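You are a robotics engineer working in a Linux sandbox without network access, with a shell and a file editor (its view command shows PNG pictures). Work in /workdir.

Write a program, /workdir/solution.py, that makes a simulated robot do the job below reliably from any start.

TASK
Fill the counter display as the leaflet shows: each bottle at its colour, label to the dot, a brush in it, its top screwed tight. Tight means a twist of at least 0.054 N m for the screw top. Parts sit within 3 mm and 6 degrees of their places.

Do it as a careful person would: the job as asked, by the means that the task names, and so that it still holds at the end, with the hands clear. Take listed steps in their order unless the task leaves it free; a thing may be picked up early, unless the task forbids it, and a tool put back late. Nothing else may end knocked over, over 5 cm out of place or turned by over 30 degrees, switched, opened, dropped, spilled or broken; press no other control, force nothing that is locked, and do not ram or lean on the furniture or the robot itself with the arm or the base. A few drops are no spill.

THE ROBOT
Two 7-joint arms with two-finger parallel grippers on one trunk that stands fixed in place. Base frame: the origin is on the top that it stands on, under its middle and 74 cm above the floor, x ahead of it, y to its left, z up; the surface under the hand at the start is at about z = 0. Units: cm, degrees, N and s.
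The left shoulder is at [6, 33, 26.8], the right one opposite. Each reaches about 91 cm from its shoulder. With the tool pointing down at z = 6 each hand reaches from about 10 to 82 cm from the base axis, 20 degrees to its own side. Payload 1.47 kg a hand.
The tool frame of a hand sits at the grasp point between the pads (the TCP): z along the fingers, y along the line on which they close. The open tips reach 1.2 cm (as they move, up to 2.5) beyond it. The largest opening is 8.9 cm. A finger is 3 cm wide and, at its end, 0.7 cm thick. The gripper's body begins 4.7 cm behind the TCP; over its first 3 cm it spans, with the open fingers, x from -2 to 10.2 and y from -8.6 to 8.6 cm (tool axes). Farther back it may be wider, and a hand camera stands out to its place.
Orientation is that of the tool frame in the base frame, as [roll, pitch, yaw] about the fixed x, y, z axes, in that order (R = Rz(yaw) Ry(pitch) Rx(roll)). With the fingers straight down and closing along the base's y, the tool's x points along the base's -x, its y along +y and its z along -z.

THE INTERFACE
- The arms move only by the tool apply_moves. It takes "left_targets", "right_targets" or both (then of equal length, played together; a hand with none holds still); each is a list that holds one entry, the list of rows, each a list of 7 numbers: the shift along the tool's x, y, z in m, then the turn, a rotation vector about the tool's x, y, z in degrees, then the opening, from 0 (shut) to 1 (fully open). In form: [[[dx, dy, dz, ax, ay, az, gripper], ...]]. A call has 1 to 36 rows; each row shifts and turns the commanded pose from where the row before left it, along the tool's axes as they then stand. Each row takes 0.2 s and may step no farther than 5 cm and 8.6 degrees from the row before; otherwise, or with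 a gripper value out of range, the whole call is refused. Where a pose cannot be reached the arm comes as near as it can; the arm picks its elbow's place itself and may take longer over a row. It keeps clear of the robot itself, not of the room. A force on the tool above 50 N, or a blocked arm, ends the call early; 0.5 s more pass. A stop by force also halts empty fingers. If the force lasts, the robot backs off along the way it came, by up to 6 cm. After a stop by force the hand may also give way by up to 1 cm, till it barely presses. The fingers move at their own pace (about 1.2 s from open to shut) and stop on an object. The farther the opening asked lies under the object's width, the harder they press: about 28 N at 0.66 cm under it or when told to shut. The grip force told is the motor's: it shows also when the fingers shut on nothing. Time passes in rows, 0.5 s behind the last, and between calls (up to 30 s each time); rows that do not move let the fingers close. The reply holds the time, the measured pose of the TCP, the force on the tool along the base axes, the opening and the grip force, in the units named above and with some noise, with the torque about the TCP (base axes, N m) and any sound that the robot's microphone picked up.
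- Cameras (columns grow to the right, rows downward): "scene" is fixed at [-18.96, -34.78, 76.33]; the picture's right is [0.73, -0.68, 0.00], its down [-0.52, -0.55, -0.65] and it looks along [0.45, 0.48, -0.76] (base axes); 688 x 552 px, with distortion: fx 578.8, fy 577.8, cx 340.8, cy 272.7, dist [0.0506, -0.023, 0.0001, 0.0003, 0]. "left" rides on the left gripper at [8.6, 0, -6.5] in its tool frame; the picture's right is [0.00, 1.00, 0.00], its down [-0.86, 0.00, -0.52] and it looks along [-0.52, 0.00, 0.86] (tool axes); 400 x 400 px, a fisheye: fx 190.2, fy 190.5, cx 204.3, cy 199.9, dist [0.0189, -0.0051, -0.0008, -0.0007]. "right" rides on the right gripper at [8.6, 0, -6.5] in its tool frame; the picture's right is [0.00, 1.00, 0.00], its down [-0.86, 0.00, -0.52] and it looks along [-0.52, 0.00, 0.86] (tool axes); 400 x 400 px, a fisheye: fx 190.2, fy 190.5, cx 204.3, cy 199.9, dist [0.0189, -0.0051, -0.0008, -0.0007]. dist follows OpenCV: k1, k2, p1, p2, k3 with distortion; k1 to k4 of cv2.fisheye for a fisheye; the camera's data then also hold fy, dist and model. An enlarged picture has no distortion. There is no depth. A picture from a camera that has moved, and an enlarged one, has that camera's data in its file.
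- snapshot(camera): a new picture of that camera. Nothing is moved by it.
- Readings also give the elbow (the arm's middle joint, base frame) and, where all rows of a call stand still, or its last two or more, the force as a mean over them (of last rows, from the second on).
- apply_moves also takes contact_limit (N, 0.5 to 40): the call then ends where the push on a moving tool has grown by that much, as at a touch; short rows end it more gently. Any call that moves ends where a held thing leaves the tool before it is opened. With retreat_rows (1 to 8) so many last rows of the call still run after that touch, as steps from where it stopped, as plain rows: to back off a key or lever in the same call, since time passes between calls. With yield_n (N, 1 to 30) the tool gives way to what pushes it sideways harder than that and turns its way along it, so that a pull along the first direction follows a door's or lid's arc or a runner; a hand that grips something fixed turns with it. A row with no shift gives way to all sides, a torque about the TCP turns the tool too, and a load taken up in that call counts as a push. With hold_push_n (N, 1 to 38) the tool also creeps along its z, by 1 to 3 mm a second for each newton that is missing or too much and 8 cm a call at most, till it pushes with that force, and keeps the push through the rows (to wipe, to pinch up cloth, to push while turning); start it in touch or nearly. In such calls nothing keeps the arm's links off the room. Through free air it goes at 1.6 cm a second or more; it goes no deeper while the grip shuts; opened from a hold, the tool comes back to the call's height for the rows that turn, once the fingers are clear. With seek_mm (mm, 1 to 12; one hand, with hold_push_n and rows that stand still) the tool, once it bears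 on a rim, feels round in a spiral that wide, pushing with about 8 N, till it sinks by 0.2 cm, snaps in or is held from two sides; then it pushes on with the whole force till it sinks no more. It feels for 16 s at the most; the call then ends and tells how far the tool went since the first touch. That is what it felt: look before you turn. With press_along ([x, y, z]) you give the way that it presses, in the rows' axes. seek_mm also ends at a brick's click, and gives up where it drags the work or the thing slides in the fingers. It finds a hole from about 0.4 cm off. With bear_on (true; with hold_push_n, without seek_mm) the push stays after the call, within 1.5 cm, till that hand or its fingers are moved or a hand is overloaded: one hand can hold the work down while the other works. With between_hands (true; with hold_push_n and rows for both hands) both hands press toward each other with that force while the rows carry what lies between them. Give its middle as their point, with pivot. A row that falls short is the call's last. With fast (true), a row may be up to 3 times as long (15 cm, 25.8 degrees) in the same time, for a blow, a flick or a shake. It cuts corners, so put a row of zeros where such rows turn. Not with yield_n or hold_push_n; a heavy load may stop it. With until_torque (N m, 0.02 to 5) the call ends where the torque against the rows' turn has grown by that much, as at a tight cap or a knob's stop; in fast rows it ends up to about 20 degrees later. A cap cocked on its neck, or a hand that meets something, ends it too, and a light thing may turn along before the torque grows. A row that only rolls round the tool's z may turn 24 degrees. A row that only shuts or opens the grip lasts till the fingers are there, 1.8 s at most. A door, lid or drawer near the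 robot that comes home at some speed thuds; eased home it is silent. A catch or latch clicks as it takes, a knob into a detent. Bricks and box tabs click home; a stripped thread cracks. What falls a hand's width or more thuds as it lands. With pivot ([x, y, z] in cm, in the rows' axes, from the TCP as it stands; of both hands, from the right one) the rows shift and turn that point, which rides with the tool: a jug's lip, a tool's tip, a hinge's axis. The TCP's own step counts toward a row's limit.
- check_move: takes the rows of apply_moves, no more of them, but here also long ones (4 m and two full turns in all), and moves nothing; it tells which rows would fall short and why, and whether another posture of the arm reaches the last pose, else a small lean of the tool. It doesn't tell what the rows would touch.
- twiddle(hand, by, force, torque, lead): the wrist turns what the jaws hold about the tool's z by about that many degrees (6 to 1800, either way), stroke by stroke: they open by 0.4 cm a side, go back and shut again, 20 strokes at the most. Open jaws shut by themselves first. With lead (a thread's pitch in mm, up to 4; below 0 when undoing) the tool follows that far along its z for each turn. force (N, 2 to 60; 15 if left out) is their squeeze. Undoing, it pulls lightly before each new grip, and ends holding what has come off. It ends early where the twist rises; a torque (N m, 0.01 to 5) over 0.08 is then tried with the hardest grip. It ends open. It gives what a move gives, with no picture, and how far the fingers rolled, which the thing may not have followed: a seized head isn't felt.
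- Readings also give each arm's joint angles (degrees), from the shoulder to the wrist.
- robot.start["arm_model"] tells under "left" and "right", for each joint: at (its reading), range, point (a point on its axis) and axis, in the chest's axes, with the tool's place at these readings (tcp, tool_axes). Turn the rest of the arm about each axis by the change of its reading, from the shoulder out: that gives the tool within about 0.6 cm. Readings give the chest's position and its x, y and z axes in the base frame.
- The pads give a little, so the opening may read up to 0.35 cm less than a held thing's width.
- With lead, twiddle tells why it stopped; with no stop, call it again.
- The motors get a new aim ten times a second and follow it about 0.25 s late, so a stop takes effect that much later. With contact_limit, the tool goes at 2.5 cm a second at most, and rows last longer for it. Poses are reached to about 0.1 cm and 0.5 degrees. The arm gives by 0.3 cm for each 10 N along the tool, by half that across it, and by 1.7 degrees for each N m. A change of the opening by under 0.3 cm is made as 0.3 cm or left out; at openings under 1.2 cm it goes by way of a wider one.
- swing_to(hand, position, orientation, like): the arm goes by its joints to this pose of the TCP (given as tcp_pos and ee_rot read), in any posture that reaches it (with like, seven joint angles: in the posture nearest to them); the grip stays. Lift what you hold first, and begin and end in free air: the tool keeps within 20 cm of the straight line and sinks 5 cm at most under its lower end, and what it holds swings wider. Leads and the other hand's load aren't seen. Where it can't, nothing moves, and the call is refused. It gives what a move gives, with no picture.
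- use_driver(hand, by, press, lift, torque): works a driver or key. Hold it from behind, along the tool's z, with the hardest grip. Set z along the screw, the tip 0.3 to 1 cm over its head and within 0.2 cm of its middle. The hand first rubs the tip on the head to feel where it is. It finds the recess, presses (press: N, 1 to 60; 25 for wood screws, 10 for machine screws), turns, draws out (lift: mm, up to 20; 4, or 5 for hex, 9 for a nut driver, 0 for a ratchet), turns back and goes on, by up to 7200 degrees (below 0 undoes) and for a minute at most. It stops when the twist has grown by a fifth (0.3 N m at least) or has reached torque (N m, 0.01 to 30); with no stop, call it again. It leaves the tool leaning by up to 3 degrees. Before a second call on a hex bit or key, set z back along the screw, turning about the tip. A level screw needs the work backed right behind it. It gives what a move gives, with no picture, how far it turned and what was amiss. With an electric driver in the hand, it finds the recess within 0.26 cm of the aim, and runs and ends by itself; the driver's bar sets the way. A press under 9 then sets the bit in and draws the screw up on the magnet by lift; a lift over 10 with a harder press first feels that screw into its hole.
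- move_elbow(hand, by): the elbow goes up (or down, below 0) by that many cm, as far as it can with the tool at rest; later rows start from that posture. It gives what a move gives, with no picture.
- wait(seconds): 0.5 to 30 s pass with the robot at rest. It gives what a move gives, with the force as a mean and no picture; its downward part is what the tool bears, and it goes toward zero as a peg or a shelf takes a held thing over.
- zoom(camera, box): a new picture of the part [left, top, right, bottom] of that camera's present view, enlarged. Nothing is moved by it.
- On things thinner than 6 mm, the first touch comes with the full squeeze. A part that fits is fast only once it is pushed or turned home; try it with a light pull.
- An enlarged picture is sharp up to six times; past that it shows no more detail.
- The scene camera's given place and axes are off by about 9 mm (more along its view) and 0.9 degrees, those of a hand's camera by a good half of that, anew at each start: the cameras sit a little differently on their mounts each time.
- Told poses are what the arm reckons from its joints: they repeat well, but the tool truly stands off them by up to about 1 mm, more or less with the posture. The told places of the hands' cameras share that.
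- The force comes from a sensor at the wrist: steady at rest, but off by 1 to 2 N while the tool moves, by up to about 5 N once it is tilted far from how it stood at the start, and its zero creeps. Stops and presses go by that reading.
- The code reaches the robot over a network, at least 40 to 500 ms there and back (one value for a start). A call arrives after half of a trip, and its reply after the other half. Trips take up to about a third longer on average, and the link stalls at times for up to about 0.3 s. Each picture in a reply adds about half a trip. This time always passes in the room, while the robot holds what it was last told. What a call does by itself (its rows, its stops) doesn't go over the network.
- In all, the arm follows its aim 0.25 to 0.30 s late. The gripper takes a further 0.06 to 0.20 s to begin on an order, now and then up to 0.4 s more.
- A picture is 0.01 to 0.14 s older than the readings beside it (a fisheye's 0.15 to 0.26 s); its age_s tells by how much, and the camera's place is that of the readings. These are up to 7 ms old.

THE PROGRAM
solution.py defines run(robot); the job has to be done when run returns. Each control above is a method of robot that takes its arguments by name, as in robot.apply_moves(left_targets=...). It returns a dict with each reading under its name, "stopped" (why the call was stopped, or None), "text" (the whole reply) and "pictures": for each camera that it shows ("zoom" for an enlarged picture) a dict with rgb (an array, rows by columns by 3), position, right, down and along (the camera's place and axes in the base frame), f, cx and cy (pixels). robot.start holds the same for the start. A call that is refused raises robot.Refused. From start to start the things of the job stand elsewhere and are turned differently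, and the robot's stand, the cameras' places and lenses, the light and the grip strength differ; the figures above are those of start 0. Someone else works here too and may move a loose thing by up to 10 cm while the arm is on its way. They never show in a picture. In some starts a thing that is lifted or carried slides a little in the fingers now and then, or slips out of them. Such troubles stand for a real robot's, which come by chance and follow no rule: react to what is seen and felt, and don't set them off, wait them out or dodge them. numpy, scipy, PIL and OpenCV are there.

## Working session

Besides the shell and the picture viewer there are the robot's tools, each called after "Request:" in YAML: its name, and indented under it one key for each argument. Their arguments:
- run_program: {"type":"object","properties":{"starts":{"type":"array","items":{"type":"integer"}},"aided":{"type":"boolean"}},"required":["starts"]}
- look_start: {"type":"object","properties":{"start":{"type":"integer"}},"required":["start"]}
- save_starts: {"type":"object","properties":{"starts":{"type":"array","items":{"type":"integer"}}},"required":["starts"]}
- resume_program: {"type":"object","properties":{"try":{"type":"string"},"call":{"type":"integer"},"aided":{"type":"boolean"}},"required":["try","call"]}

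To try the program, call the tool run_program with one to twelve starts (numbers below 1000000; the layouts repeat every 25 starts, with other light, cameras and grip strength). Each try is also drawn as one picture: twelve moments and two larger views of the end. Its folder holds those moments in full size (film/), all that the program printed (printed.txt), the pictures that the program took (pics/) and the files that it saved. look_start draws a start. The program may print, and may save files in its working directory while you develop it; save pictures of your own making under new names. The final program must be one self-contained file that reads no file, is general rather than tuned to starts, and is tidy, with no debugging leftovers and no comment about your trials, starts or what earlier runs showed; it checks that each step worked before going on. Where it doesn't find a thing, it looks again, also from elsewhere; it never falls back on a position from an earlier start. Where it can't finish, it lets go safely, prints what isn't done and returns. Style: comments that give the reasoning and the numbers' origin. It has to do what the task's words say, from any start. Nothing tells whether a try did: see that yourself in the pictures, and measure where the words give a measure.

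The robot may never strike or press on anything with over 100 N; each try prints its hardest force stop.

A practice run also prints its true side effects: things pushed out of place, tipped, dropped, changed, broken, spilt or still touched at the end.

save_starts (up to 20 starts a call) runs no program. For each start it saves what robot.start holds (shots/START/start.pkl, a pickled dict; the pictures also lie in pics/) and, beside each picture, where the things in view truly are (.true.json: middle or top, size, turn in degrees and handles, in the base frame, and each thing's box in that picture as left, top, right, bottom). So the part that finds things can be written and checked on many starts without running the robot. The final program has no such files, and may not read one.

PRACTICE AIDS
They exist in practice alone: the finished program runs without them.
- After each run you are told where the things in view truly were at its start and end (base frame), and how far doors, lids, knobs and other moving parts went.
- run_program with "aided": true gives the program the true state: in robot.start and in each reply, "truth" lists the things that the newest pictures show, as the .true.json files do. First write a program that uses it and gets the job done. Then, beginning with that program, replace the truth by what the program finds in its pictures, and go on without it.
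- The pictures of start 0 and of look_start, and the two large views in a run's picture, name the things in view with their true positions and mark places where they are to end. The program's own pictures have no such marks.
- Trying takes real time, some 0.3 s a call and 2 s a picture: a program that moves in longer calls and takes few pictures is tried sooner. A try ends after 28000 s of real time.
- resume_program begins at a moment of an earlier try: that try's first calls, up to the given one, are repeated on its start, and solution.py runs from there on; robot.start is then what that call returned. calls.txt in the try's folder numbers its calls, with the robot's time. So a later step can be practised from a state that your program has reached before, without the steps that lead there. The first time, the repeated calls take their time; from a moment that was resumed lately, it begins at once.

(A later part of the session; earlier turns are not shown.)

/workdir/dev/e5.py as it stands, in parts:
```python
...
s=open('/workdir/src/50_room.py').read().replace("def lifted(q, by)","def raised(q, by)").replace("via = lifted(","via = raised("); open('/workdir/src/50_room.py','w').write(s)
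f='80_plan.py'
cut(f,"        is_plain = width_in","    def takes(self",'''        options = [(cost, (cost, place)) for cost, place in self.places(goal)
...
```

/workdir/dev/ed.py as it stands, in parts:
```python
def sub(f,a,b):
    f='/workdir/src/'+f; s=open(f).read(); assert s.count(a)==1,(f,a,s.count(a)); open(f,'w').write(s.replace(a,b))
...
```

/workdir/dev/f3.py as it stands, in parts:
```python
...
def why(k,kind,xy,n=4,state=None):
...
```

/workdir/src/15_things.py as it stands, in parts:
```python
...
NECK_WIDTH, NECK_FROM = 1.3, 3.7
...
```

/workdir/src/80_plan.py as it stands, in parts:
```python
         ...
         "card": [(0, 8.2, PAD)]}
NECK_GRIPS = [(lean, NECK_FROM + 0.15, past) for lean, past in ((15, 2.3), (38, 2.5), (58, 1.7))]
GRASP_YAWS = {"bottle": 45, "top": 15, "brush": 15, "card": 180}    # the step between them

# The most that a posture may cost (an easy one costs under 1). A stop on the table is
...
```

```bash
cd /workdir; cat src/60_display.py src/65_map.py src/66_close.py
```

```text
# ======================================================================================
# Finding the display, and learning from its dots how the cameras sit
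# ======================================================================================

def search_display(picture, near, reach, yaws):
    """The display's rough pose: a dark slab with a row of bright dots along one side."""
    points = patch(near, reach + 20, 0.3, DISPLAY_TOP)
    bright = np.minimum(np.exp(picture.logs.max(axis=2) - picture.table[1]), 1.0)
    pixels = picture.project(points)
    bright = np.where(picture.inside(pixels), picture.read(bright, pixels), 0.5)
    bare = picture.read(picture.bare, pixels)
    kernel = patch((0, 0), 20, 0.3, 0)

    def scores(yaw):
        local = kernel @ rot("z", yaw)
        slab = within(local, (0, 3.3), (15.7, 4.7))
        round_it = within(local, (0, 3.3), (18, 7)) & ~within(local, (0, 3.3), (16.5, 5.5))
        to_dot = np.hypot(local[..., 0] % 5 - 2.5, local[..., 1])
        between = slab & (np.abs(local[..., 1]) < 1.4) & (to_dot > 1.3)
        dots = slab & (to_dot < DOT_RADIUS) & (np.abs(local[..., 0]) < 15)
        # Bare table inside the slab counts heavily: the dots alone also fit a pitch further on.
        return (correlate(bright, contrast(dots, between))
                + correlate(bare, 0.5 * round_it / round_it.sum() - 1.5 * slab / slab.sum()))

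    score, pose = best_place(points, scores, yaws, near, reach)
    return pose if score > 0.5 else None


def measure_dots(picture, display, reach):
    """The middles of the dots that are wholly in view, by their white rings."""
    radius = norm(patch((0, 0), 1.25, 0.05, 0))
    weights = contrast((radius > 0.7) & (radius < DOT_RADIUS), (radius > 1.0) & (radius < 1.25))
    found = {}
    for k, guess in enumerate(display.at(DOTS)):
        if not picture.inside(picture.project(guess), 5):
            continue
        points = patch(guess, reach + 1.3, 0.05, DISPLAY_TOP)
        score = correlate(picture.sample(picture.white, points), weights)
        _, rough = best_place(points, lambda _: score, [0], guess, reach)
        dot, fitting, growth = fit_outline([(picture, picture.white)],
                                           circle(DOT_RADIUS, DISPLAY_TOP, 48), rough, 2,
                                           (0.25, 0.12, 0.06))
        if fitting > 0.85 and abs(growth) < 0.1:
            found[k] = dot.raised(DISPLAY_TOP).p
    return found


def display_from_dots(dots, display):
    """The pose that puts the dots where they were seen; few dots change the yaw little."""
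    model, seen = DOTS[list(dots)], np.array(list(dots.values()))
    along = (model - model.mean(axis=0))[:, 0] @ (seen - seen.mean(axis=0))
    yaw = heading(along + 30 * display.R[:, 0])
    return upright((seen - model @ rot("z", yaw).T).mean(axis=0) * (1, 1, 0), yaw)


def calibrate(mount, sightings, display):
    """Set the camera's mount so that the dots stand still from view to view.

    sightings are a picture, a dot's number and the pixel at which that dot is seen. Gives
    the display's pose and the miss that is left, in cm.
    """
    def misses(x):
        mount.place, mount.twist = CAMERA_PLACE + x[:3], x[3:6]
        dots = upright((x[6], x[7], 0), x[8]).at(DOTS)
        out = [(picture.project(dots[k]) - pixel) / picture.focal
               * picture.camera.local(dots[k])[2] for picture, k, pixel in sightings]
        return np.concatenate(out + [0.01 * x[:6]])    # the told mount is a weak hint

    fit = least_squares(misses, [0] * 6 + [*display.p[:2], display.yaw], loss="soft_l1",
                        f_scale=0.05, x_scale=1.0, diff_step=None)
    left = np.sqrt(np.mean(misses(fit.x)[:-6] ** 2))
    return upright((fit.x[6], fit.x[7], 0), fit.x[8]), float(left)


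# ======================================================================================
# A map of the table from many whole pictures
# ======================================================================================

class TableMap:
    """Where something stands: a place that looks bare from a few sides is empty."""

    PITCH = 0.33

    def __init__(self, pictures, xs=(-12, 56), ys=(-95, 95)):
        self.points = grid(np.arange(*xs, self.PITCH), np.arange(*ys, self.PITCH), [0])[:, :, 0]
        # Lying tops show at the lower level, and white bottles best at the upper one.
        self.sharp, self.low = self.level(pictures, 1.0)
        _, self.high = self.level(pictures, 2.4)

    def level(self, pictures, z):
        """The least that any view shows, and the mean of the three tenths that show least."""
        views = np.full((len(pictures) + 1,) + self.points.shape[:2], np.nan, np.float32)
        for view, picture in zip(views, pictures):
            v = picture.camera.local(self.points + UP * z)
            seen = (v[..., 2] > 0.52 * norm(v)) & (norm(v) < 62)
            view[seen] = picture.read(picture.apart, picture.pixels(v[seen]))
        count = np.maximum(np.isfinite(views).sum(axis=0) * 3 // 10, 1)
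        sums = np.cumsum(np.sort(np.nan_to_num(views, nan=1.0), axis=0), axis=0)
        return sums[0], np.take_along_axis(sums, count[None] - 1, axis=0)[0] / count

    def explained(self, things, margin):
        """The cells that belong to the robot or to one of these things."""
        solids = Solids(FIXTURES + [box for thing in things for box in thing.boxes()])
        return np.array([np.minimum(solids.distance(row + UP), solids.distance(row + 3 * UP))
                         for row in self.points]) < margin

    def find_block(self, kind, things, near=None, reach=None):
        """The pose of the rack or of the card's rest, by its footprint; or None."""
        half = vec(*SHAPES[kind][0][1][:2]) / 2
        # Less one, so that the space beyond the map counts as filled.
        unexplained = np.minimum(1.5 * self.sharp, 1) * ~self.explained(things, 0.6) - 1
        kernel = patch((0, 0), half[0] + 3.5, self.PITCH, 0)

        def scores(yaw):
            local = kernel @ rot("z", yaw)
            rim = within(local, 0, half + 1.7) & ~within(local, 0, half + 0.3)
            return correlate(unexplained, contrast(within(local, 0, half), rim))

        score, pose = best_place(self.points, scores, range(-180, 0, 2), near, reach)
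        dbg("block", kind, score, pose.p, pose.yaw)  # DBG
        return pose if score > 0.62 else None

    def spots(self, things):
        """Scores and places of small things that aren't among these, the likeliest first."""
        there = np.maximum(self.low, self.high) * ~self.explained(things, 0.7)
        radius = norm(patch((0, 0), 3.4, self.PITCH, 0))
        score = correlate(there - 1, contrast(radius < 0.95, (radius > 2.4) & (radius < 3.4)))
        # The table's edges and the furniture are no small things.
        disc = np.uint8(radius < 3.4)
        broad = cv2.morphologyEx(np.uint8(there > 0.5), cv2.MORPH_OPEN, disc, borderValue=1)
        score *= 1 - 0.7 * cv2.dilate(broad, np.ones((9, 9)))
        peaks = (score == ndimage.maximum_filter(score, 9)) & (score > 0.12)
        return sorted(zip(score[peaks], self.points[peaks]), key=lambda spot: -spot[0])


# ======================================================================================
# Small things in enlarged pictures: what they are, where, and which way round
# ======================================================================================

def cylinder(radius, bottom, top):
    return np.vstack([circle(radius, bottom), circle(radius, top)])


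# The convex part of each thing that stands out (of a bottle, the polish in its glass),
# and the faint parts that tell its ends apart.
CORES = {"bottle": box_corners((2.44, 2.44, 3.06)) + (0, 0, 1.83),
         "top": cylinder(TOP_WIDTH / 2, 0, TOP_LENGTH),
         "brush": cylinder(HEAD_WIDTH / 2, BRUSH_LENGTH - 1, BRUSH_LENGTH),
         "card": box_corners((CARD_LENGTH, CARD_THICKNESS, 9.8)) + (0, 0, 6.1)}
STEMS = {"bottle": cylinder(0.65, 3.7, BOTTLE_HEIGHT), "brush": cylinder(0.17, 0, 4.2)}

# How a thing can rest with its core over the origin, and the yaws that look different.
LYING = {"bottle": Pose((-1.83, 0, BOTTLE_WIDTH / 2), rot("y", 90)),
         "top": Pose((-TOP_LENGTH / 2, 0, TOP_WIDTH / 2), rot("y", 90)),
         "brush": Pose((-4.7, 0, 0.15), rot("y", 84))}
ON_EDGE = Pose((-1.83, 0, BOTTLE_DIAGONAL / 2), rot("y", 90) @ rot("z", 45))
STANCES = [("bottle", Pose(), range(0, 90, 10)), ("bottle", LYING["bottle"], range(0, 360, 10)),
           ("bottle", ON_EDGE, range(0, 360, 10)), ("brush", LYING["brush"], range(0, 360, 6)),
           ("top", Pose(), [0]), ("top", LYING["top"], range(0, 180, 10))]


def plain_part(thing):
    """The core's points that can be relied on: a bottle's glass sides mirror the table."""
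    points = CORES[thing.kind]
    if thing.kind == "bottle":
        heights = thing.pose.at(points)[:, 2]
        return points[heights > heights.mean() - 0.3]
    return points


def far_edges(picture, points, normals):
    """The edges of an upper face, but for those under which the thing's side is seen."""
    downward = picture.project(points - UP) - picture.project(points)
    pixels_to_cm = picture.focal[0] / picture.camera.local(points)[:, 2]
    return np.sum(downward * normals, axis=1) < 0.15 * pixels_to_cm


def match_shape(views, thing, turns, reach):
    """The score and pose, near a thing's own, at which its silhouettes fit the views best."""
    pitch, half = 0.1, 60
    middle = thing.pose.at(plain_part(thing).mean(axis=0))
    points = patch(middle, reach + 6, pitch, middle[2])
    shown = [np.where(picture.inside(picture.project(points)), picture.sample(image, points), 0.3)
             for picture, image in views]
    stem = [STEMS[thing.kind]] if thing.kind in STEMS and thing.base is None else []
    stance = thing.pose.shifted(-middle * (1, 1, 0))

    def shadow(parts, pose, eye):
        mask = np.zeros((2 * half + 1,) * 2, np.float32)
        for part in parts:
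            rays = pose.at(part) - eye
            on_plane = eye + rays * (middle[2] - eye[2]) / rays[:, 2:]
            cells = (on_plane - middle)[:, 1::-1] / pitch + half
            cv2.fillConvexPoly(mask, cv2.convexHull(np.int32(cells * 8)), 1, shift=3)
        return mask

    def scores(yaw):
        pose, total = upright(middle * (1, 1, 0), yaw) @ stance, 0.0
        for (picture, _), image in zip(views, shown):
            plain = shadow([plain_part(thing)] + stem, pose, picture.camera.p)
            whole = shadow([CORES[thing.kind]] + stem, pose, picture.camera.p)
            rim = cv2.dilate(whole, np.ones((3, 3)), iterations=4) - whole
            total = total + correlate(image, contrast(plain + whole, rim)) / len(views)
        return total

    score, place = best_place(points, scores, turns, middle, reach)
    return score, place @ stance


def locate(pictures, thing, turns=(-10, 0, 10), reach=1.0):
    """A small thing's pose near its supposed one, and how well that fits, from 0 to 1."""
    views = [(picture, picture.tinted) for picture in pictures]
    if thing.base is not None:      # a brush's head, against the wood of the rack
        wood = thing.pose.at(circle(1.6, RACK_TOP - thing.pose.p[2]))
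        views = [(p, p.unlike(np.median(p.sample(p.tint, wood), axis=0))) for p in pictures]
    is_round = thing.kind != "bottle" and abs(thing.pose.R[2, 2]) > 0.9
    score, pose = match_shape(views, thing, [0] if is_round else turns, reach)
    pose, fitting, growth = fit_outline(views, plain_part(thing), pose, 2 if is_round else 3,
                                        counts=far_edges if thing.kind == "bottle" else None)
    return (score + fitting * (abs(growth) < 0.12)) / 2, pose


def locate_card(picture, card):
    """The card is found by its wooden rest, as its own white may stand against the leaflet."""
    def beside_card(picture, points, _):
        corners = picture.project(card.pose.at(CORES["card"]))
        hull = cv2.convexHull(np.float32(corners))
        return vec(*[cv2.pointPolygonTest(hull, pixel, True) < -8
                     for pixel in picture.project(points).tolist()]) > 0

    warm = np.clip((picture.tint[..., 1] - picture.table[0][1] - 0.15) / 0.35, 0, 1)
    middle, size, _ = SHAPES["rest"][0]
    pose, fitting, _ = fit_outline([(picture, np.float32(warm))], box_corners(size) + middle,
                                   card.base.pose, 3, (1.0, 0.6, 0.3, 0.2, 0.12), beside_card)
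    return fitting, pose @ card.base.pose.inverse() @ card.pose


def is_toppled(thing):
    return thing.kind != "top" and not thing.pose.is_upright


def recognise(pictures, near, reach):
    """How well the likeliest small thing about here fits, and that thing."""
    found = []
    for kind, stance, yaws in STANCES:
        score, pose = locate(pictures, Thing(kind, stance.shifted(near * (1, 1, 0))), yaws, reach)
        found.append((score, Thing(kind, pose)))
    dbg("recognise", near, np.array([score for score, _ in found]))  # DBG
    # From above, a standing bottle looks much like a lying one, which is far less likely.
    return max(found, key=lambda pair: pair[0] - 0.08 * is_toppled(pair[1]))


def inked(picture, face):
    """How much fine dark print a face bears: 1 or more on a label, under 0.4 on glass."""
    steps = np.linspace(-0.78, 0.78, 48)
    bright = picture.sample(picture.logs, face.at(grid(steps, steps, [0])[:, :, 0])).mean(axis=2)
    lines = cv2.morphologyEx(cv2.blur(bright, (1, 5)), cv2.MORPH_BLACKHAT, np.ones((1, 17)))
    return float(lines.mean()) / 0.06


def hollow(picture, face):
    """How much darker a bore is than its rim: 1 or more at a top's open end."""
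    bore, rim = (picture.sample(picture.logs, face.at(circle(radius, 0))).mean(axis=1)
                 for radius in (0.45, 0.78))
    return float(np.median(rim - bore)) / 0.22


END_FOR_END = Pose((0, 0, TOP_LENGTH), rot("y", 180))

# The turns that leave a thing's shape as it is, the face (z outward) that tells them apart,
# and the measure of what marks that face.
MARKS = {"bottle": ([upright((0, 0, 0), 90 * k) for k in range(4)],
                    Pose((0, -BOTTLE_WIDTH / 2, 2.15), rot("x", 90)), inked),
         "top": ([Pose(), END_FOR_END], Pose((0, 0, 0), rot("x", 180)), hollow)}


def faces(thing):
    turns, face, _ = MARKS[thing.kind]
    return [thing.pose @ turned @ face for turned in turns]


def read_marks(picture, thing):
    """Note what a picture shows of a thing's faces. Tells if that turned the thing's frame."""
    if thing.kind not in MARKS:
        return False
    turns, _, measure = MARKS[thing.kind]
    # A top's rim is so narrow that its place has to be taken from this very picture.
    seen = Thing("top", locate([picture], thing)[1]) if thing.kind == "top" else thing
    for k, face in enumerate(faces(seen)):
        if unit(picture.camera.p - face.p) @ face.R[:, 2] > 0.33:
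            thing.marks[k] = np.fmax(thing.marks[k], measure(picture, face))
    best = int(np.nan_to_num(thing.marks, nan=0.5).argmax())
    thing.pose, thing.marks = thing.pose @ turns[best], np.roll(thing.marks, -best)
    return best != 0


def colour_at(picture, points):
    """A colour as its way from grey, at most 1 long and free of the picture's own cast."""
    tint = np.median(picture.sample(picture.tint, points), axis=0) - picture.table[0] + TABLE_TINT
    away = (tint - GREY_TINT) * (1.15, 1.0)
    return away / (norm(away) + 0.3)


def polish_colour(picture, bottle):
    if not bottle.pose.is_upright:  # near its foot, where no label covers the polish
        return colour_at(picture, bottle.pose.at((0, 0, 0.75)) + circle(0.25, 1.2))
    upper = bottle.pose.at(plain_part(bottle))
    return colour_at(picture, upper.mean(axis=0) + circle(0.98, 0))
```

```bash
cd /workdir; cat src/70_eyes.py; cat dev/wrap.py dev/full.py dev/few.py dev/build.py
```

```text
# ======================================================================================
# Looking: where to hold a camera, and what its pictures add to the room
# ======================================================================================

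SIGHT_LINES = [UP] + [level(yaw) * np.cos(np.radians(rise)) + UP * np.sin(np.radians(rise))
                      for rise in (72, 55, 40) for yaw in range(0, 360, 20)]
GOOD_FIT = 0.69     # things fit by 0.75 or more, a riser's leg by 0.65 at most


def from_above(line):
    return np.degrees(np.arccos(min(line[2], 1.0))) / 12


class Eyes:
    def __init__(self, room, mover):
        self.room, self.mover = room, mover
        self.forget()

    def forget(self):
        self.survey = []    # whole pictures of the table as it stands now
        self.dot_colours = [[] for _ in DOTS]

    def take_up(self, options, target, skip=(), sight=True):
        """Bring a hand to the best of (cost, (hand, pose)) that sees the target."""
        obstacles = {hand: self.mover.obstacles(hand, target) for hand in self.room.hands}
        screens = {hand: self.mover.obstacles(hand, target, skip) for hand in self.room.hands}

        def solve(option):
            hand, pose = option
            if pose.p[2] - 2.5 < TRAVEL_FLOOR + 1:
                return None
            for cost, posture, _ in obstacles[hand].postures([pose], self.mover.balls(hand), 2):
                if not sight or screens[hand].sees(posture, pose.at(hand.mount.place), target):
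                    return cost, (hand, posture, pose)
            return None

        options = [(cost + self.mover.cost_of(option[0]), option) for cost, option in options]
        for hand, posture, pose in itertools.islice(ranked(options, solve), 3):
            try:
                self.mover.go(hand, posture, pose, target)
                hand.move(pose, rest=0)
                return hand
            except Trouble as trouble:
                dbg("view failed", trouble)  # DBG
                continue
        return None

    def look_from(self, cameras, target, skip=(), hands=None, sight=True):
        """Hold a camera at the best of (cost, place), with the target clear of the fingers."""
        options = []
        costs, places = vec(*[cost for cost, _ in cameras]), vec(*[p for _, p in cameras])
        for hand in hands or self.room.hands:
            if norm((target - hand.arm.shoulder)[:2]) > 85:
                continue
            for yaw, tilt in itertools.product(range(0, 360, 30), (10, -15, 35)):
                R = tool_down(yaw, tilt)
                right, down, along = ((target - places) @ R @ CAMERA_AXES).T
                sideways, upward = np.degrees(np.arctan2([right, -down], along))
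                # The fingertips come into view 7 degrees under the picture's middle, and
                # the fisheye grows blurred toward its edge.
                cost = costs + (abs(tilt - 10) + np.hypot(sideways, upward)) / 80
                options += [(cost[i], (hand, Pose(places[i] - R @ hand.mount.place, R)))
                            for i in np.flatnonzero((np.abs(sideways) < 30) & (upward > 4)
                                                    & (upward < 38))]
        return self.take_up(options, target, skip, sight)

    def close_up(self, target, radius, cost_of_line, skip=()):
        """An enlarged picture, along the best line of sight that a camera can take up."""
        cameras = [(cost_of_line(line) + more, target + (15 + radius + 8 * more) * line)
                   for line in SIGHT_LINES for more in (0, 1) if cost_of_line(line) < 5]
        hand = cameras and self.look_from(cameras, target, skip)
        return hand.zoom(target, radius) if hand else None

    def overview(self, x, y, height=38.0, hands=None):
        """Add a whole picture from about this place, looking down."""
        cameras = [(norm(vec(*shift)) / 6, vec(x, y, height) + shift)
                   for shift in itertools.product((0, 6), (-6, 0, 6), (0, 6))]
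        hand = self.look_from(cameras, vec(x, y, 0), hands=hands, sight=False)
        return hand and self.add(hand.snapshot())

    def add(self, picture):
        self.survey.append(picture)
        # The walls can't stand nearer than the table reaches.
        points = grid(np.arange(5, 45, 2), np.arange(-120, 121), [0])[:, :, 0]
        seen = points[0, picture.sample(picture.bare, points).mean(axis=0) > 0.25, 1]
        self.room.sides = [min([self.room.sides[0], *seen + 1]),
                           max([self.room.sides[1], *seen - 1])]
        return picture

    def find_display(self, before=None):
        """The display's pose, from anywhere on the table or from near where it was before."""
        y0 = 0 if before is None else before.p[1]
        yaws = range(0, 360, 4) if before is None else before.yaw + np.arange(-60, 61, 3)
        for x, y in ((30, 0), (30, 25), (30, -25), (15, 15), (15, -15), (40, 0)):
            picture = self.overview(x, y0 + y)
            pose = picture and search_display(picture, vec(22, y0 + y, 0), 32, yaws)
            if pose is not None and before is None:
                return pose
            if pose is not None:
                picture = self.close_up(pose.at((0, 0, DISPLAY_TOP)), 15,
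                                        lambda line: from_above(line) / 2 + 2 * line @ pose.R[:, 1],
                                        self.room.things)
                dots = measure_dots(picture, pose, 1.5) if picture else {}
                if len(dots) > 3 and self.are_right(picture, dots):
                    return display_from_dots(dots, pose)
        raise Trouble("the display is not to be seen")

    def are_right(self, picture, dots):
        """A display that was moved by a whole pitch shows other colours at the same places."""
        return all(norm(colour_at(picture, dot + circle(0.4, 0))
                        - np.median(self.dot_colours[k], axis=0)) < 0.4 for k, dot in dots.items())

    def learn_camera(self, hand, display):
        """Fit a camera's mount to the dots.

        Turning the hand shows where the camera sits beside the tool's axis, two heights
        show how far back, and going along the row shows how it is turned.
        """
        sightings = []
        for along, height, turned in ((-4, 15, -135), (4, 15, -45), (-4, 15, 45), (4, 15, 135),
                                      (-17, 28, 120), (17, 28, 60), (0, 28, -60)):
            middle = display.at((along, 1.5, 0))
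            outward = heading(display.p - hand.arm.shoulder)
            options = [(distance / 2 + abs(more) / 10,
                        (hand, Pose(middle + distance * level(outward + way) + UP * height,
                                    tool_down(outward + turned + more))))
                       for distance in (0, 4, 8, 12) for way in (0, -60, 60, 180)
                       for more in (0, -20, 20) if distance or not way]
            if self.take_up(options, display.at((0, 0, DISPLAY_TOP)), sight=False) is None:
                continue
            whole = self.add(hand.snapshot())
            rough = search_display(whole, display.p, 2.5, display.yaw + np.arange(-8, 9, 4))
            picture = hand.zoom(display.at((0, 0, DISPLAY_TOP)), 15)
            if rough is None or picture is None:
                continue
            for k, dot in measure_dots(picture, rough, 1.5).items():
                sightings.append((picture, k, picture.project(dot)))
                self.dot_colours[k].append(colour_at(picture, dot + circle(0.4, 0)))
        if (len({picture for picture, _, _ in sightings}) < 4
                or len({k for _, k, _ in sightings}) < len(DOTS)):
            raise Trouble(f"the {hand.side} camera saw too few dots")
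        display, miss = calibrate(hand.mount, sightings, display)
        dbg("mount", hand.side, hand.mount.place, hand.mount.twist, display.p, display.yaw, len(sightings), round(miss, 3))  # DBG
        if miss > 0.06:
            raise Trouble(f"the {hand.side} camera's views of the dots don't agree")
        return display

    def examine(self, spot):
        """The small thing at a spot of the map, or None."""
        pictures = [self.close_up(spot + UP * 1.7, 5, from_above)]
        if pictures[0] is None:
            return None
        score, thing = recognise(pictures, spot, 2.0)
        first = unit(pictures[0].camera.p - spot)
        if score > 0.45 and (score < 0.75 or first[2] < 0.85 or is_toppled(thing)):
            second = self.close_up(spot + UP * 1.7, 5,
                                   lambda line: from_above(line) / 2 + 4 * (line @ first > 0.9))
            pictures += [second] if second else []
            score, thing = recognise(pictures, spot, 2.0)
        if score < GOOD_FIT:
            return None
        if thing.kind == "bottle":
            thing.colour = polish_colour(pictures[0], thing)
        for picture in pictures:
            read_marks(picture, thing)
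        return thing

    def confirm(self, picture, thing):
        """Measure a thing again where it is supposed to be."""
        if picture is None:
            raise Missing(thing, thing.middle)
        steepness = unit(picture.camera.p - thing.middle)[2]
        if thing.kind == "card":
            score, pose = locate_card(picture, thing)
        elif thing.kind == "bottle":
            score, pose = locate([picture], thing, [0], 0.2)
        else:
            score, pose = locate([picture], thing)
        dbg("confirm", thing.kind, score, pose.p - thing.pose.p, pose.gap(thing.pose)[1], steepness)  # DBG
        # Seen from low down, a thing stands against more than the table.
        if score < (0.55 if steepness > 0.65 else 0.35):
            if thing.has_stayed:
                thing.has_stayed = False
                return
            raise Missing(thing, thing.middle)
        if thing.kind == "bottle":
            # Unless the view is steep, the neck hides the edge that tells how far off it is.
            pose = thing.pose.toward(pose, float(np.clip((steepness - 0.82) / 0.12, 0, 1)))
        elif steepness < 0.65 and thing.kind != "card":
            pose = thing.pose.toward(pose, 0.5)
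        thing.pose = pose

    def study(self, thing):
        """Look at a thing until its label or its open end is known."""
        for _ in range(3):
            if thing.is_oriented:
                return
            normals = vec(*[face.R[:, 2] for face in faces(thing)])[np.isnan(thing.marks)]

            def cost_of_line(line):
                facing = normals @ line
                return 5.5 - 3.5 * np.sum(np.minimum(facing[facing > 0.42], 0.6))

            picture = self.close_up(thing.middle, 4.5, cost_of_line, [thing])
            if picture is None:
                return
            read_marks(picture, thing)
            dbg("marks", thing.kind, thing.marks)  # DBG

    def measure_display(self, hand, near):
        """Set the display's pose from the dots that a hand sees about a place in it."""
        display = self.room.all("display")[0]
        dots = {}
        for x, radius in ((near[0], 9), (0.6 * near[0], 15)):
            picture = hand.zoom(display.pose.at((x, 0.5, DISPLAY_TOP)), radius)
            more = measure_dots(picture, display.pose, 0.8) if picture else {}
            if not self.are_right(picture, more):
                raise Missing(display, display.middle)
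            dots.update(more)
            if len(dots) >= 2:
                break
        if not dots:
            hand.failed_postures.append(hand.posture)
            raise Missing(display, display.middle)
        pose = display_from_dots(dots, display.pose)
        dbg("dots", list(dots), pose.local(display.pose.at(near)) - near, wrap(pose.yaw - display.pose.yaw))  # DBG
        self.room.shift(display, pose)


# ---- development wrapper ----
import pickle as _pk, time as _tm, sys as _sys, traceback as _tb
np.set_printoptions(precision=2,suppress=True,linewidth=250)
_S={'log':[],'t':0,'f':None,'truth':None,'link':None}
def dbg(*a):
    if _S['f'] is None: _S['f']=open('trace.txt','w')
    print('%.0f'%_S['t'],*[round(float(x),2) if isinstance(x,(float,np.floating)) else x for x in a],file=_S['f'],flush=True)
_call=Link.call
def _logged(self,control,**a):
    _S['link']=self
    try: r=_call(self,control,**a)
    except Trouble as e:
        h=a.get('hand'); dbg('REFUSED',control,e,h and np.array(a.get('like',[])),h and self.readings[h+'_joint angles'],h and self.readings[('left' if h=='right' else 'right')+'_joint angles']); raise
    _S['t']=self.readings['time']; _S['n']=_S.get('n',0)+1
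    if r.get('truth') is not None: _S['truth']=r['truth']
    odd=[l for l in r['text'].split('\n') if not l.startswith(('left_','right_','chest','time','left joints','right joints')) and 'changed by as much' not in l]
    odd=[l[:200] for l in odd]
    if odd and control not in('snapshot','zoom'): dbg('  TEXT',control,odd)
    if control in('snapshot','zoom'): _S['data']={k:v for k,v in list(r['pictures'].values())[0].items() if k!='rgb'}
    return r
Link.call=_logged
def _wrap_pic(name):
    f=getattr(Hand,name)
    def g(self,*a):
        p=f(self,*a)
        if p is not None:
            p.n=len(_S['log']); fr=_sys._getframe(1)
            _S['log'].append(dict(tag=fr.f_code.co_name,up=fr.f_back.f_code.co_name,side=self.side,data=_S['data'],tool=(p.tool.p,p.tool.R),truth=_S['truth'],t=_S['t'],args=a,q=self.posture,oq=np.array(self.link.readings[('left' if self.side=='right' else 'right')+'_joint angles']),w=self.opening,load=self.load and (self.load.kind,self.hold.p,self.hold.R),call=_S['n']))
            _S.setdefault('mounts',{})[self.side]=self.mount
        return p
    setattr(Hand,name,g)
_wrap_pic('snapshot'); _wrap_pic('zoom')
def _finish(main):
    def run(robot):
        t0=_tm.time(); _S['start']={k:v for k,v in robot.start.items() if k!='pictures'}
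        try: main(robot)
        except Exception: dbg(_tb.format_exc()); print(_tb.format_exc()[-600:])
        _pk.dump(dict(log=_S['log'],start=_S['start'],mounts={s:(m.place,m.twist) for s,m in _S.get('mounts',{}).items()}),open('log.pkl','wb')); dbg('END real',_tm.time()-t0,'cpu',_tm.process_time())
    return run
if 'run' in globals(): run=_finish(run)
def _state(job):
    def P(p): return p and (p.p,p.R)
    T=job.room.things
    return dict(things=[dict(kind=t.kind,pose=P(t.pose),base=T.index(t.base) if t.base in T else None,home=t.home,marks=t.marks,colour=t.colour) for t in T],
      hands=[dict(side=h.side,load=T.index(h.load) if h.load in T else None,hold=P(h.hold),asked=h.asked,failed=list(h.failed_postures),mount=(h.mount.place,h.mount.twist)) for h in job.room.hands],
      readings={k:v for k,v in job.link.readings.items() if k not in('pictures','truth')},sides=job.room.sides,field=job.room.furniture.field.astype(np.float16),working=job.mover.working and job.mover.working.side,dots=job.eyes.dot_colours)
def dump(job,name):
    _S['k']=_S.get('k',0)+1
    if _S['k']<12: _pk.dump(_state(job),open('state_%s_%d.pkl'%(name,_S['t']),'wb'))
def truth_of(kind,near):
    N={'bottle':'square bottle','brush':'bottle brush insert','top':'screw top','card':'header card','display':'counter display'}
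    T=[t for t in _S['truth'] or [] if t['name']==N[kind]]
    t=min(T,key=lambda t:norm(vec(*t['centre'])-near),default=None)
    return t and (vec(*t['centre'])-near,t['yaw'],t['tilt'])
_wd=Job.withdraw
def wd(self):
    _wd(self); d=self.room.all('display')[0]
    self.eyes.close_up(d.pose.at((0,3,5)),17,lambda v: abs(v[2]-.64)*4+3+3*v@d.pose.R[:,1],self.room.things)
    report(self); _wd(self)
Job.withdraw=wd

def _few(**counts):
    def do(self):
        self.finder.look_round(); dump(self,'seen'); _S['few']=True; _S['job']=self
        for kind,n in counts.items():
            if kind=='top' and _S.get('upright_first'):
                for t in self.room.all('top'): t.troubles=-1*t.pose.is_upright
            STEPS[kind]=n; self.step(kind)
    Job.do=do
def _truth(name,near):
    T=[t for t in _S['truth'] or [] if t['name']==name]
    return min(T,key=lambda t:norm(vec(*t['centre'])-near),default=None)
def report(job):
    D=_truth('counter display',vec(0,0,0))
    if not D: return
    P=upright(vec(*D['centre'])*(1,1,0),D['yaw']); d=job.room.all('display')[0].pose
    if abs(wrap(P.yaw-d.yaw))>90: P=P@upright((0,0,0),180)
    P=P@Pose((0,-3.3,0))
    for name,y in (('square bottle',3.2),('bottle brush insert',3.2),('screw top',3.2),('header card',7.42)):
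        out=[]
        for t in _S['truth']:
            c=P.local(t['centre'])
            if t['name']==name and abs(c[0])<16 and -2<c[1]<9: out.append('(%.1f %.1f z%.1f y%d t%d)'%((c[0]%5-2.5) if y<5 else c[0],c[1]-y,c[2],wrap(t['yaw']-D['yaw']),t['tilt']))
        dbg('REPORT',name,*out)
import sys,glob,re
def source(dbg=True):
    s=''.join(open(f).read() for f in sorted(glob.glob('/workdir/src/*.py')))
    if not dbg: s=''.join(l for l in s.splitlines(True) if '# DBG' not in l)
    return s.rstrip()+'\n'
if __name__=='__main__':
    if sys.argv[1]=='final': s=source(False)
    else: s=source()+'\n'+open('/workdir/dev/wrap.py').read()+''.join(open('/workdir/dev/'+f).read() for f in sys.argv[2:])
    open('/workdir/solution.py','w').write(s); compile(s,'solution.py','exec'); print(len(s.splitlines()),'lines')
```

```bash
cd /workdir/dev; cat f4.py f3.py feas.py ed.py; cat troubles.sh tr.sh
```

```text
from f3 import *
why(7,'bottle',(5.2,-24)); why(13,'bottle',(12.8,40.9),2); 
why(13,'bottle',(23.8,-33.7),4,('/workdir/runs/035_start138','trouble_674'))
why(1,'bottle',(16.4,42.7),4,('/workdir/runs/035_start126','trouble_584'))
from feas import *
L=layouts()
def why(k,kind,xy,n=4,state=None):
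    job=load_state(L[k],'seen') if state is None else load_state(*state); room=job.room
    for h in room.hands: h.failed_postures=[]
    th=min(room.all(kind),key=lambda t:norm(t.middle[:2]-xy)); th.marks[:]=0; th.marks[0]=2
    if kind=='top':
        D=room.all('display')[0]
        for kk in('bottle','brush'):
            for i,t in enumerate(room.all(kk)[:6]): t.pose=D.pose@Pose(seat_of(kk,i)); t.base=D; t.home=i
    pl=Planner(room,job.mover,th,seat_of(kind,2)); out=[]; bad=[]
    print('L',k,kind,th.middle,'yaw',int(th.pose.yaw),'axis',th.pose.R[:,2],'near:',[(t.kind,t.middle[:2].round(1)) for t in room.things if t is not th and norm(t.middle-th.middle)<14 and t.base is None],'display',room.all('display')[0].pose.p,int(room.all('display')[0].pose.yaw),'furn %.1f'%room.furniture.distance(th.middle[None])[0])
    for c,g in grasps(kind,th.pose):
        for h in room.hands:
            cost,q=pl.reach_to_take(h,g); tool=th.pose@g; o=job.mover.obstacles(h,tool.p,[th]); b=hand_balls(width_in(kind,g)+OPEN[kind])
            path=along_path([backed(tool),tool,lifted(kind,tool)],3,20); rm,rb,_=o.hand_airs(np.array([p.p for p in path]),np.array([p.R for p in path]),b)
            Q=h.arm.inverse(tool); Q=Q[h.arm.slack(Q)>3]
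            if not len(Q): continue
            a=np.transpose(o.arm_airs(Q,b)); i=a.min(axis=1).argmax()
            info='%s w%.1f lean%d h%d hand %.1f/%.1f arm %.1f/%.1f %s'%(h.side[0],width_in(kind,g),np.degrees(np.arccos(-tool.R[2,2]*.9999)),heading(-tool.R[:,2]),rm.min(),rb.min(),*a[i],Q[i].round())
            (out if q is not None else bad).append((cost if q is not None else -min(rb.min(),rm.min(),a[i].min()),info))
    for c,i in sorted(out)[:n]: print('   ok %.1f'%c,i)
    for c,i in sorted(bad)[:n]: print('   no',i)
if __name__=='__main__':
    why(7,'bottle',(5.2,-24)); why(13,'bottle',(14.5,27.6)); why(13,'bottle',(12.8,40.9)); why(18,'bottle',(42.3,-31.7)); why(5,'top',(-1.9,40.6)); why(11,'top',(15,35)); why(15,'top',(6.5,-6.1))
from env import *
import sys
def layouts():
    L={}
    for n in (21,22,23,24,25,26,27,28,29):
        for d in rundirs(n):
            if glob.glob(d+'/state_seen*'): L[int(d.split('start')[-1])%25]=d
    return L
if __name__=='__main__':
  L=layouts(); what=sys.argv[1]
  for k in ([int(a) for a in sys.argv[2:]] or sorted(L)):
    job=load_state(L[k],'seen'); room=job.room; D=room.all('display')[0]; t0=time.time(); out=[]
    if what=='screw':
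        # final state: everything in the display
        for kind in('bottle','brush','top'):
            for i,t in enumerate(room.all(kind)[:6]): t.pose=D.pose@Pose(seat_of(kind,i)); t.base=D; t.home=i
        for i,top in enumerate(room.all('top')[:6]):
            c=Planner(room,job.mover,top,seat_of('top',i)).best_screwing()
            if c:
                h,q,pl,g=c; o=job.mover.obstacles(h,pl.p,[top]); dn=h.arm.follow(q[None],pl@g,8)[0]
            out.append('%s%d(%d+%d)'%(h.side[0],round(np.degrees(np.arcsin(g.R[0,2]))),o.free_roll(dn,-1),o.free_roll(dn,1)) if c else 'NONE%s'%top.middle[:2].round(1))
    else:
        for t in list(room.all(what)):
            t.marks[:]=0; t.marks[0]=2
            pl=Planner(room,job.mover,t,seat_of(what,2)); got=None
            for limit,goal in itertools.product(LIMITS,pl.goals()):
                for hand,posture,grasp in itertools.islice(pl.takes(goal,limit),6):
                    if pl.best_put(hand,grasp,goal,limit): got=(goal,limit); break
                if got: break
            out.append('%s%d'%(got[0][:2],LIMITS.index(got[1])) if got else 'NONE%s'%t.middle[:2].round(1))
            room.things.remove(t) if got else None
    print(k,L[k][-12:],*out,'%.0fs'%(time.time()-t0),flush=True)
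def sub(f,a,b):
    f='/workdir/src/'+f; s=open(f).read(); assert s.count(a)==1,(f,a,s.count(a)); open(f,'w').write(s.replace(a,b))
def cut(f,a,b,new):
    """replace from the start of a up to (not including) b"""
    f='/workdir/src/'+f; s=open(f).read(); assert s.count(a)==1,(f,a,s.count(a)); i=s.index(a); j=s.index(b,i+1) if b else len(s); open(f,'w').write(s[:i]+new+s[j:])
#!/bin/bash
for d in /workdir/runs/$(printf %03d $1)_start*; do echo "== ${d##*start}: $(grep TROUBLE $d/trace.txt | sed "s/TROUBLE //; s/isn't where it was/MISSING/; s/the //g; s/there is //; s/would fall short from this posture/SHORT/" | awk '{t=$1; $1=""; if($0!=p){printf "%s%s;",t,$0} else printf "%s,",t; p=$0}' | cut -c1-${W:-420})"; done
#!/bin/bash
# tr.sh RUN START [from_time] [to_time] [exclude regex]
f=$(ls -d /workdir/runs/$(printf %03d $1)_start$2)/trace.txt
awk -v a=${3:-0} -v b=${4:-999999} '($1+0>=a && $1+0<=b) || $1!~/^[0-9]/' $f | grep -v "every row is in reach\|${5:-recognise}" | sed 's/  */ /g; s/\[ /[/g; s/\. / /g; s/\.\]/]/g; s/ \]/]/g' | awk '{k=$2 $3 $4 $5 $6} k!=p && k!=pp && k!=ppp {print} {ppp=pp; pp=p; p=k}' | cut -c1-${W:-150}
```

```bash
cd /workdir; cp -r src src_bak6; cd dev; python3 - <<'E'
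from ed import *
sub('80_plan.py','''NECK_GRIPS = [(lean, NECK_FROM + 0.15, past) for lean, past in ((15, 2.3), (38, 2.5), (58, 1.7))]
''','''NECK_GRIPS = [(lean, NECK_FROM + 0.15, past)
              for lean, past in ((15, 2.3), (16, 1.0), (26, 1.9), (38, 2.5), (58, 1.7))]
''')
E
cat > f4.py <<'E'
from f3 import *
why(7,'bottle',(5.2,-24)); why(13,'bottle',(12.8,40.9),3); why(1,'bottle',(16.4,42.7),3)
E
time python3 f4.py
```

```text
L 7 bottle [  5.19 -24.03   1.85] yaw 19 axis [0. 0. 1.] near: [] display [15.85  8.09  0.  ] -88 furn 19.1
   ok 4.2 l w1.3 lean16 h64 hand 1.5/0.1 arm 1.5/0.1 [ 55.  27.  33. 121. -17.  23. 164.]
   ok 4.4 l w1.3 lean16 h79 hand 1.4/0.0 arm 1.4/0.0 [ 60.  52.  52.  85. 129. -49.  25.]
   ok 4.5 l w1.3 lean16 h109 hand 1.4/0.0 arm 1.4/0.0 [ 124.   26.  -31.  121.   17.   22. -168.]
   ok 4.6 l w1.3 lean16 h94 hand 1.4/0.0 arm 1.4/0.0 [  53.   29.   38.  120.  -42.   26. -143.]
   no l w2.8 lean38 h109 hand 0.8/0.3 arm 1.6/0.3 [ 127.   35.  -41.  113. -132.   -6.  -17.]
   no r w2.8 lean38 h109 hand 0.8/0.3 arm 0.8/0.3 [ -18.   27.  114.  168.  -28.   68. -162.]
   no r w2.8 lean38 h109 hand 0.8/0.3 arm 1.6/0.3 [ -90.   14. -164.  169.   -0.   62.   -6.]
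   no l w2.8 lean38 h109 hand 0.8/-0.0 arm 0.8/-0.0 [  57.   30.   36.  124. -109.   26.  115.]
L 13 bottle [12.85 40.88  1.85] yaw 80 axis [0. 0. 1.] near: [('bottle', array([21.2, 33.4])), ('bottle', array([14.5, 27.6])), ('bottle', array([15.7, 34.9]))] display [20.02 -0.91  0.  ] -84 furn 20.6
   ok 2.5 l w1.3 lean16 h35 hand 2.8/0.9 arm 0.9/0.9 [  11. -101.  -74.  176.  -63.  114.   45.]
   ok 2.6 l w1.3 lean16 h50 hand 2.8/1.4 arm 1.4/1.4 [  0. -90. -70. 177. -59. 102.  49.]
   ok 2.7 l w1.3 lean26 h50 hand 2.7/0.4 arm 2.7/0.4 [  69.   87. -103.  170.   56.  106.  -53.]
   no l w1.3 lean26 h65 hand 1.7/0.4 arm 2.1/0.4 [-97. -49.  50. 174.  36.  77. -21.]
   no l w1.3 lean26 h80 hand 0.5/-0.1 arm 1.1/-0.1 [133.  41. 157. 178.  -8.  66.  23.]
   no l w1.3 lean38 h50 hand 1.9/-0.2 arm 0.5/-0.2 [ 59.  77. -96. 162.  50. 103. 127.]
L 1 bottle [19.51 35.36  1.85] yaw 70 axis [0. 0. 1.] near: [('bottle', array([24.3, 26. ]))] display [ 18.08 -11.41   0.  ] -87 furn 18.9
   ok 0.2 l w1.3 lean26 h10 hand 3.9/3.3 arm 3.9/3.3 [ 118.   44. -120.  168.   35.   72.  -29.]
   ok 0.3 l w1.3 lean26 h-19 hand 3.9/2.4 arm 3.9/2.4 [-46. -45.  59. 170.  29.  68. -42.]
   ok 0.3 l w1.3 lean26 h-4 hand 3.9/2.8 arm 2.9/2.8 [-141.  -17.  133.  145. -171.  -49.  159.]
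   no r w1.3 lean16 h-4 hand 3.9/3.7 arm 3.9/3.7 [ 82.  66. -23.  44.  37.  79.  66.]
   no r w1.3 lean15 h10 hand 3.9/2.9 arm 3.9/2.9 [71. 74. 14. 27. -0. 86. 65.]
   no r w1.3 lean26 h-4 hand 3.9/2.8 arm 3.9/2.8 [62. 72. 27. 36.  0. 81. 76.]
real	0m13.221s
user	0m18.542s
sys	0m0.120s
```

```bash
cd /workdir/dev; python3 build.py dev few.py full.py
```

```text
2750 lines
```

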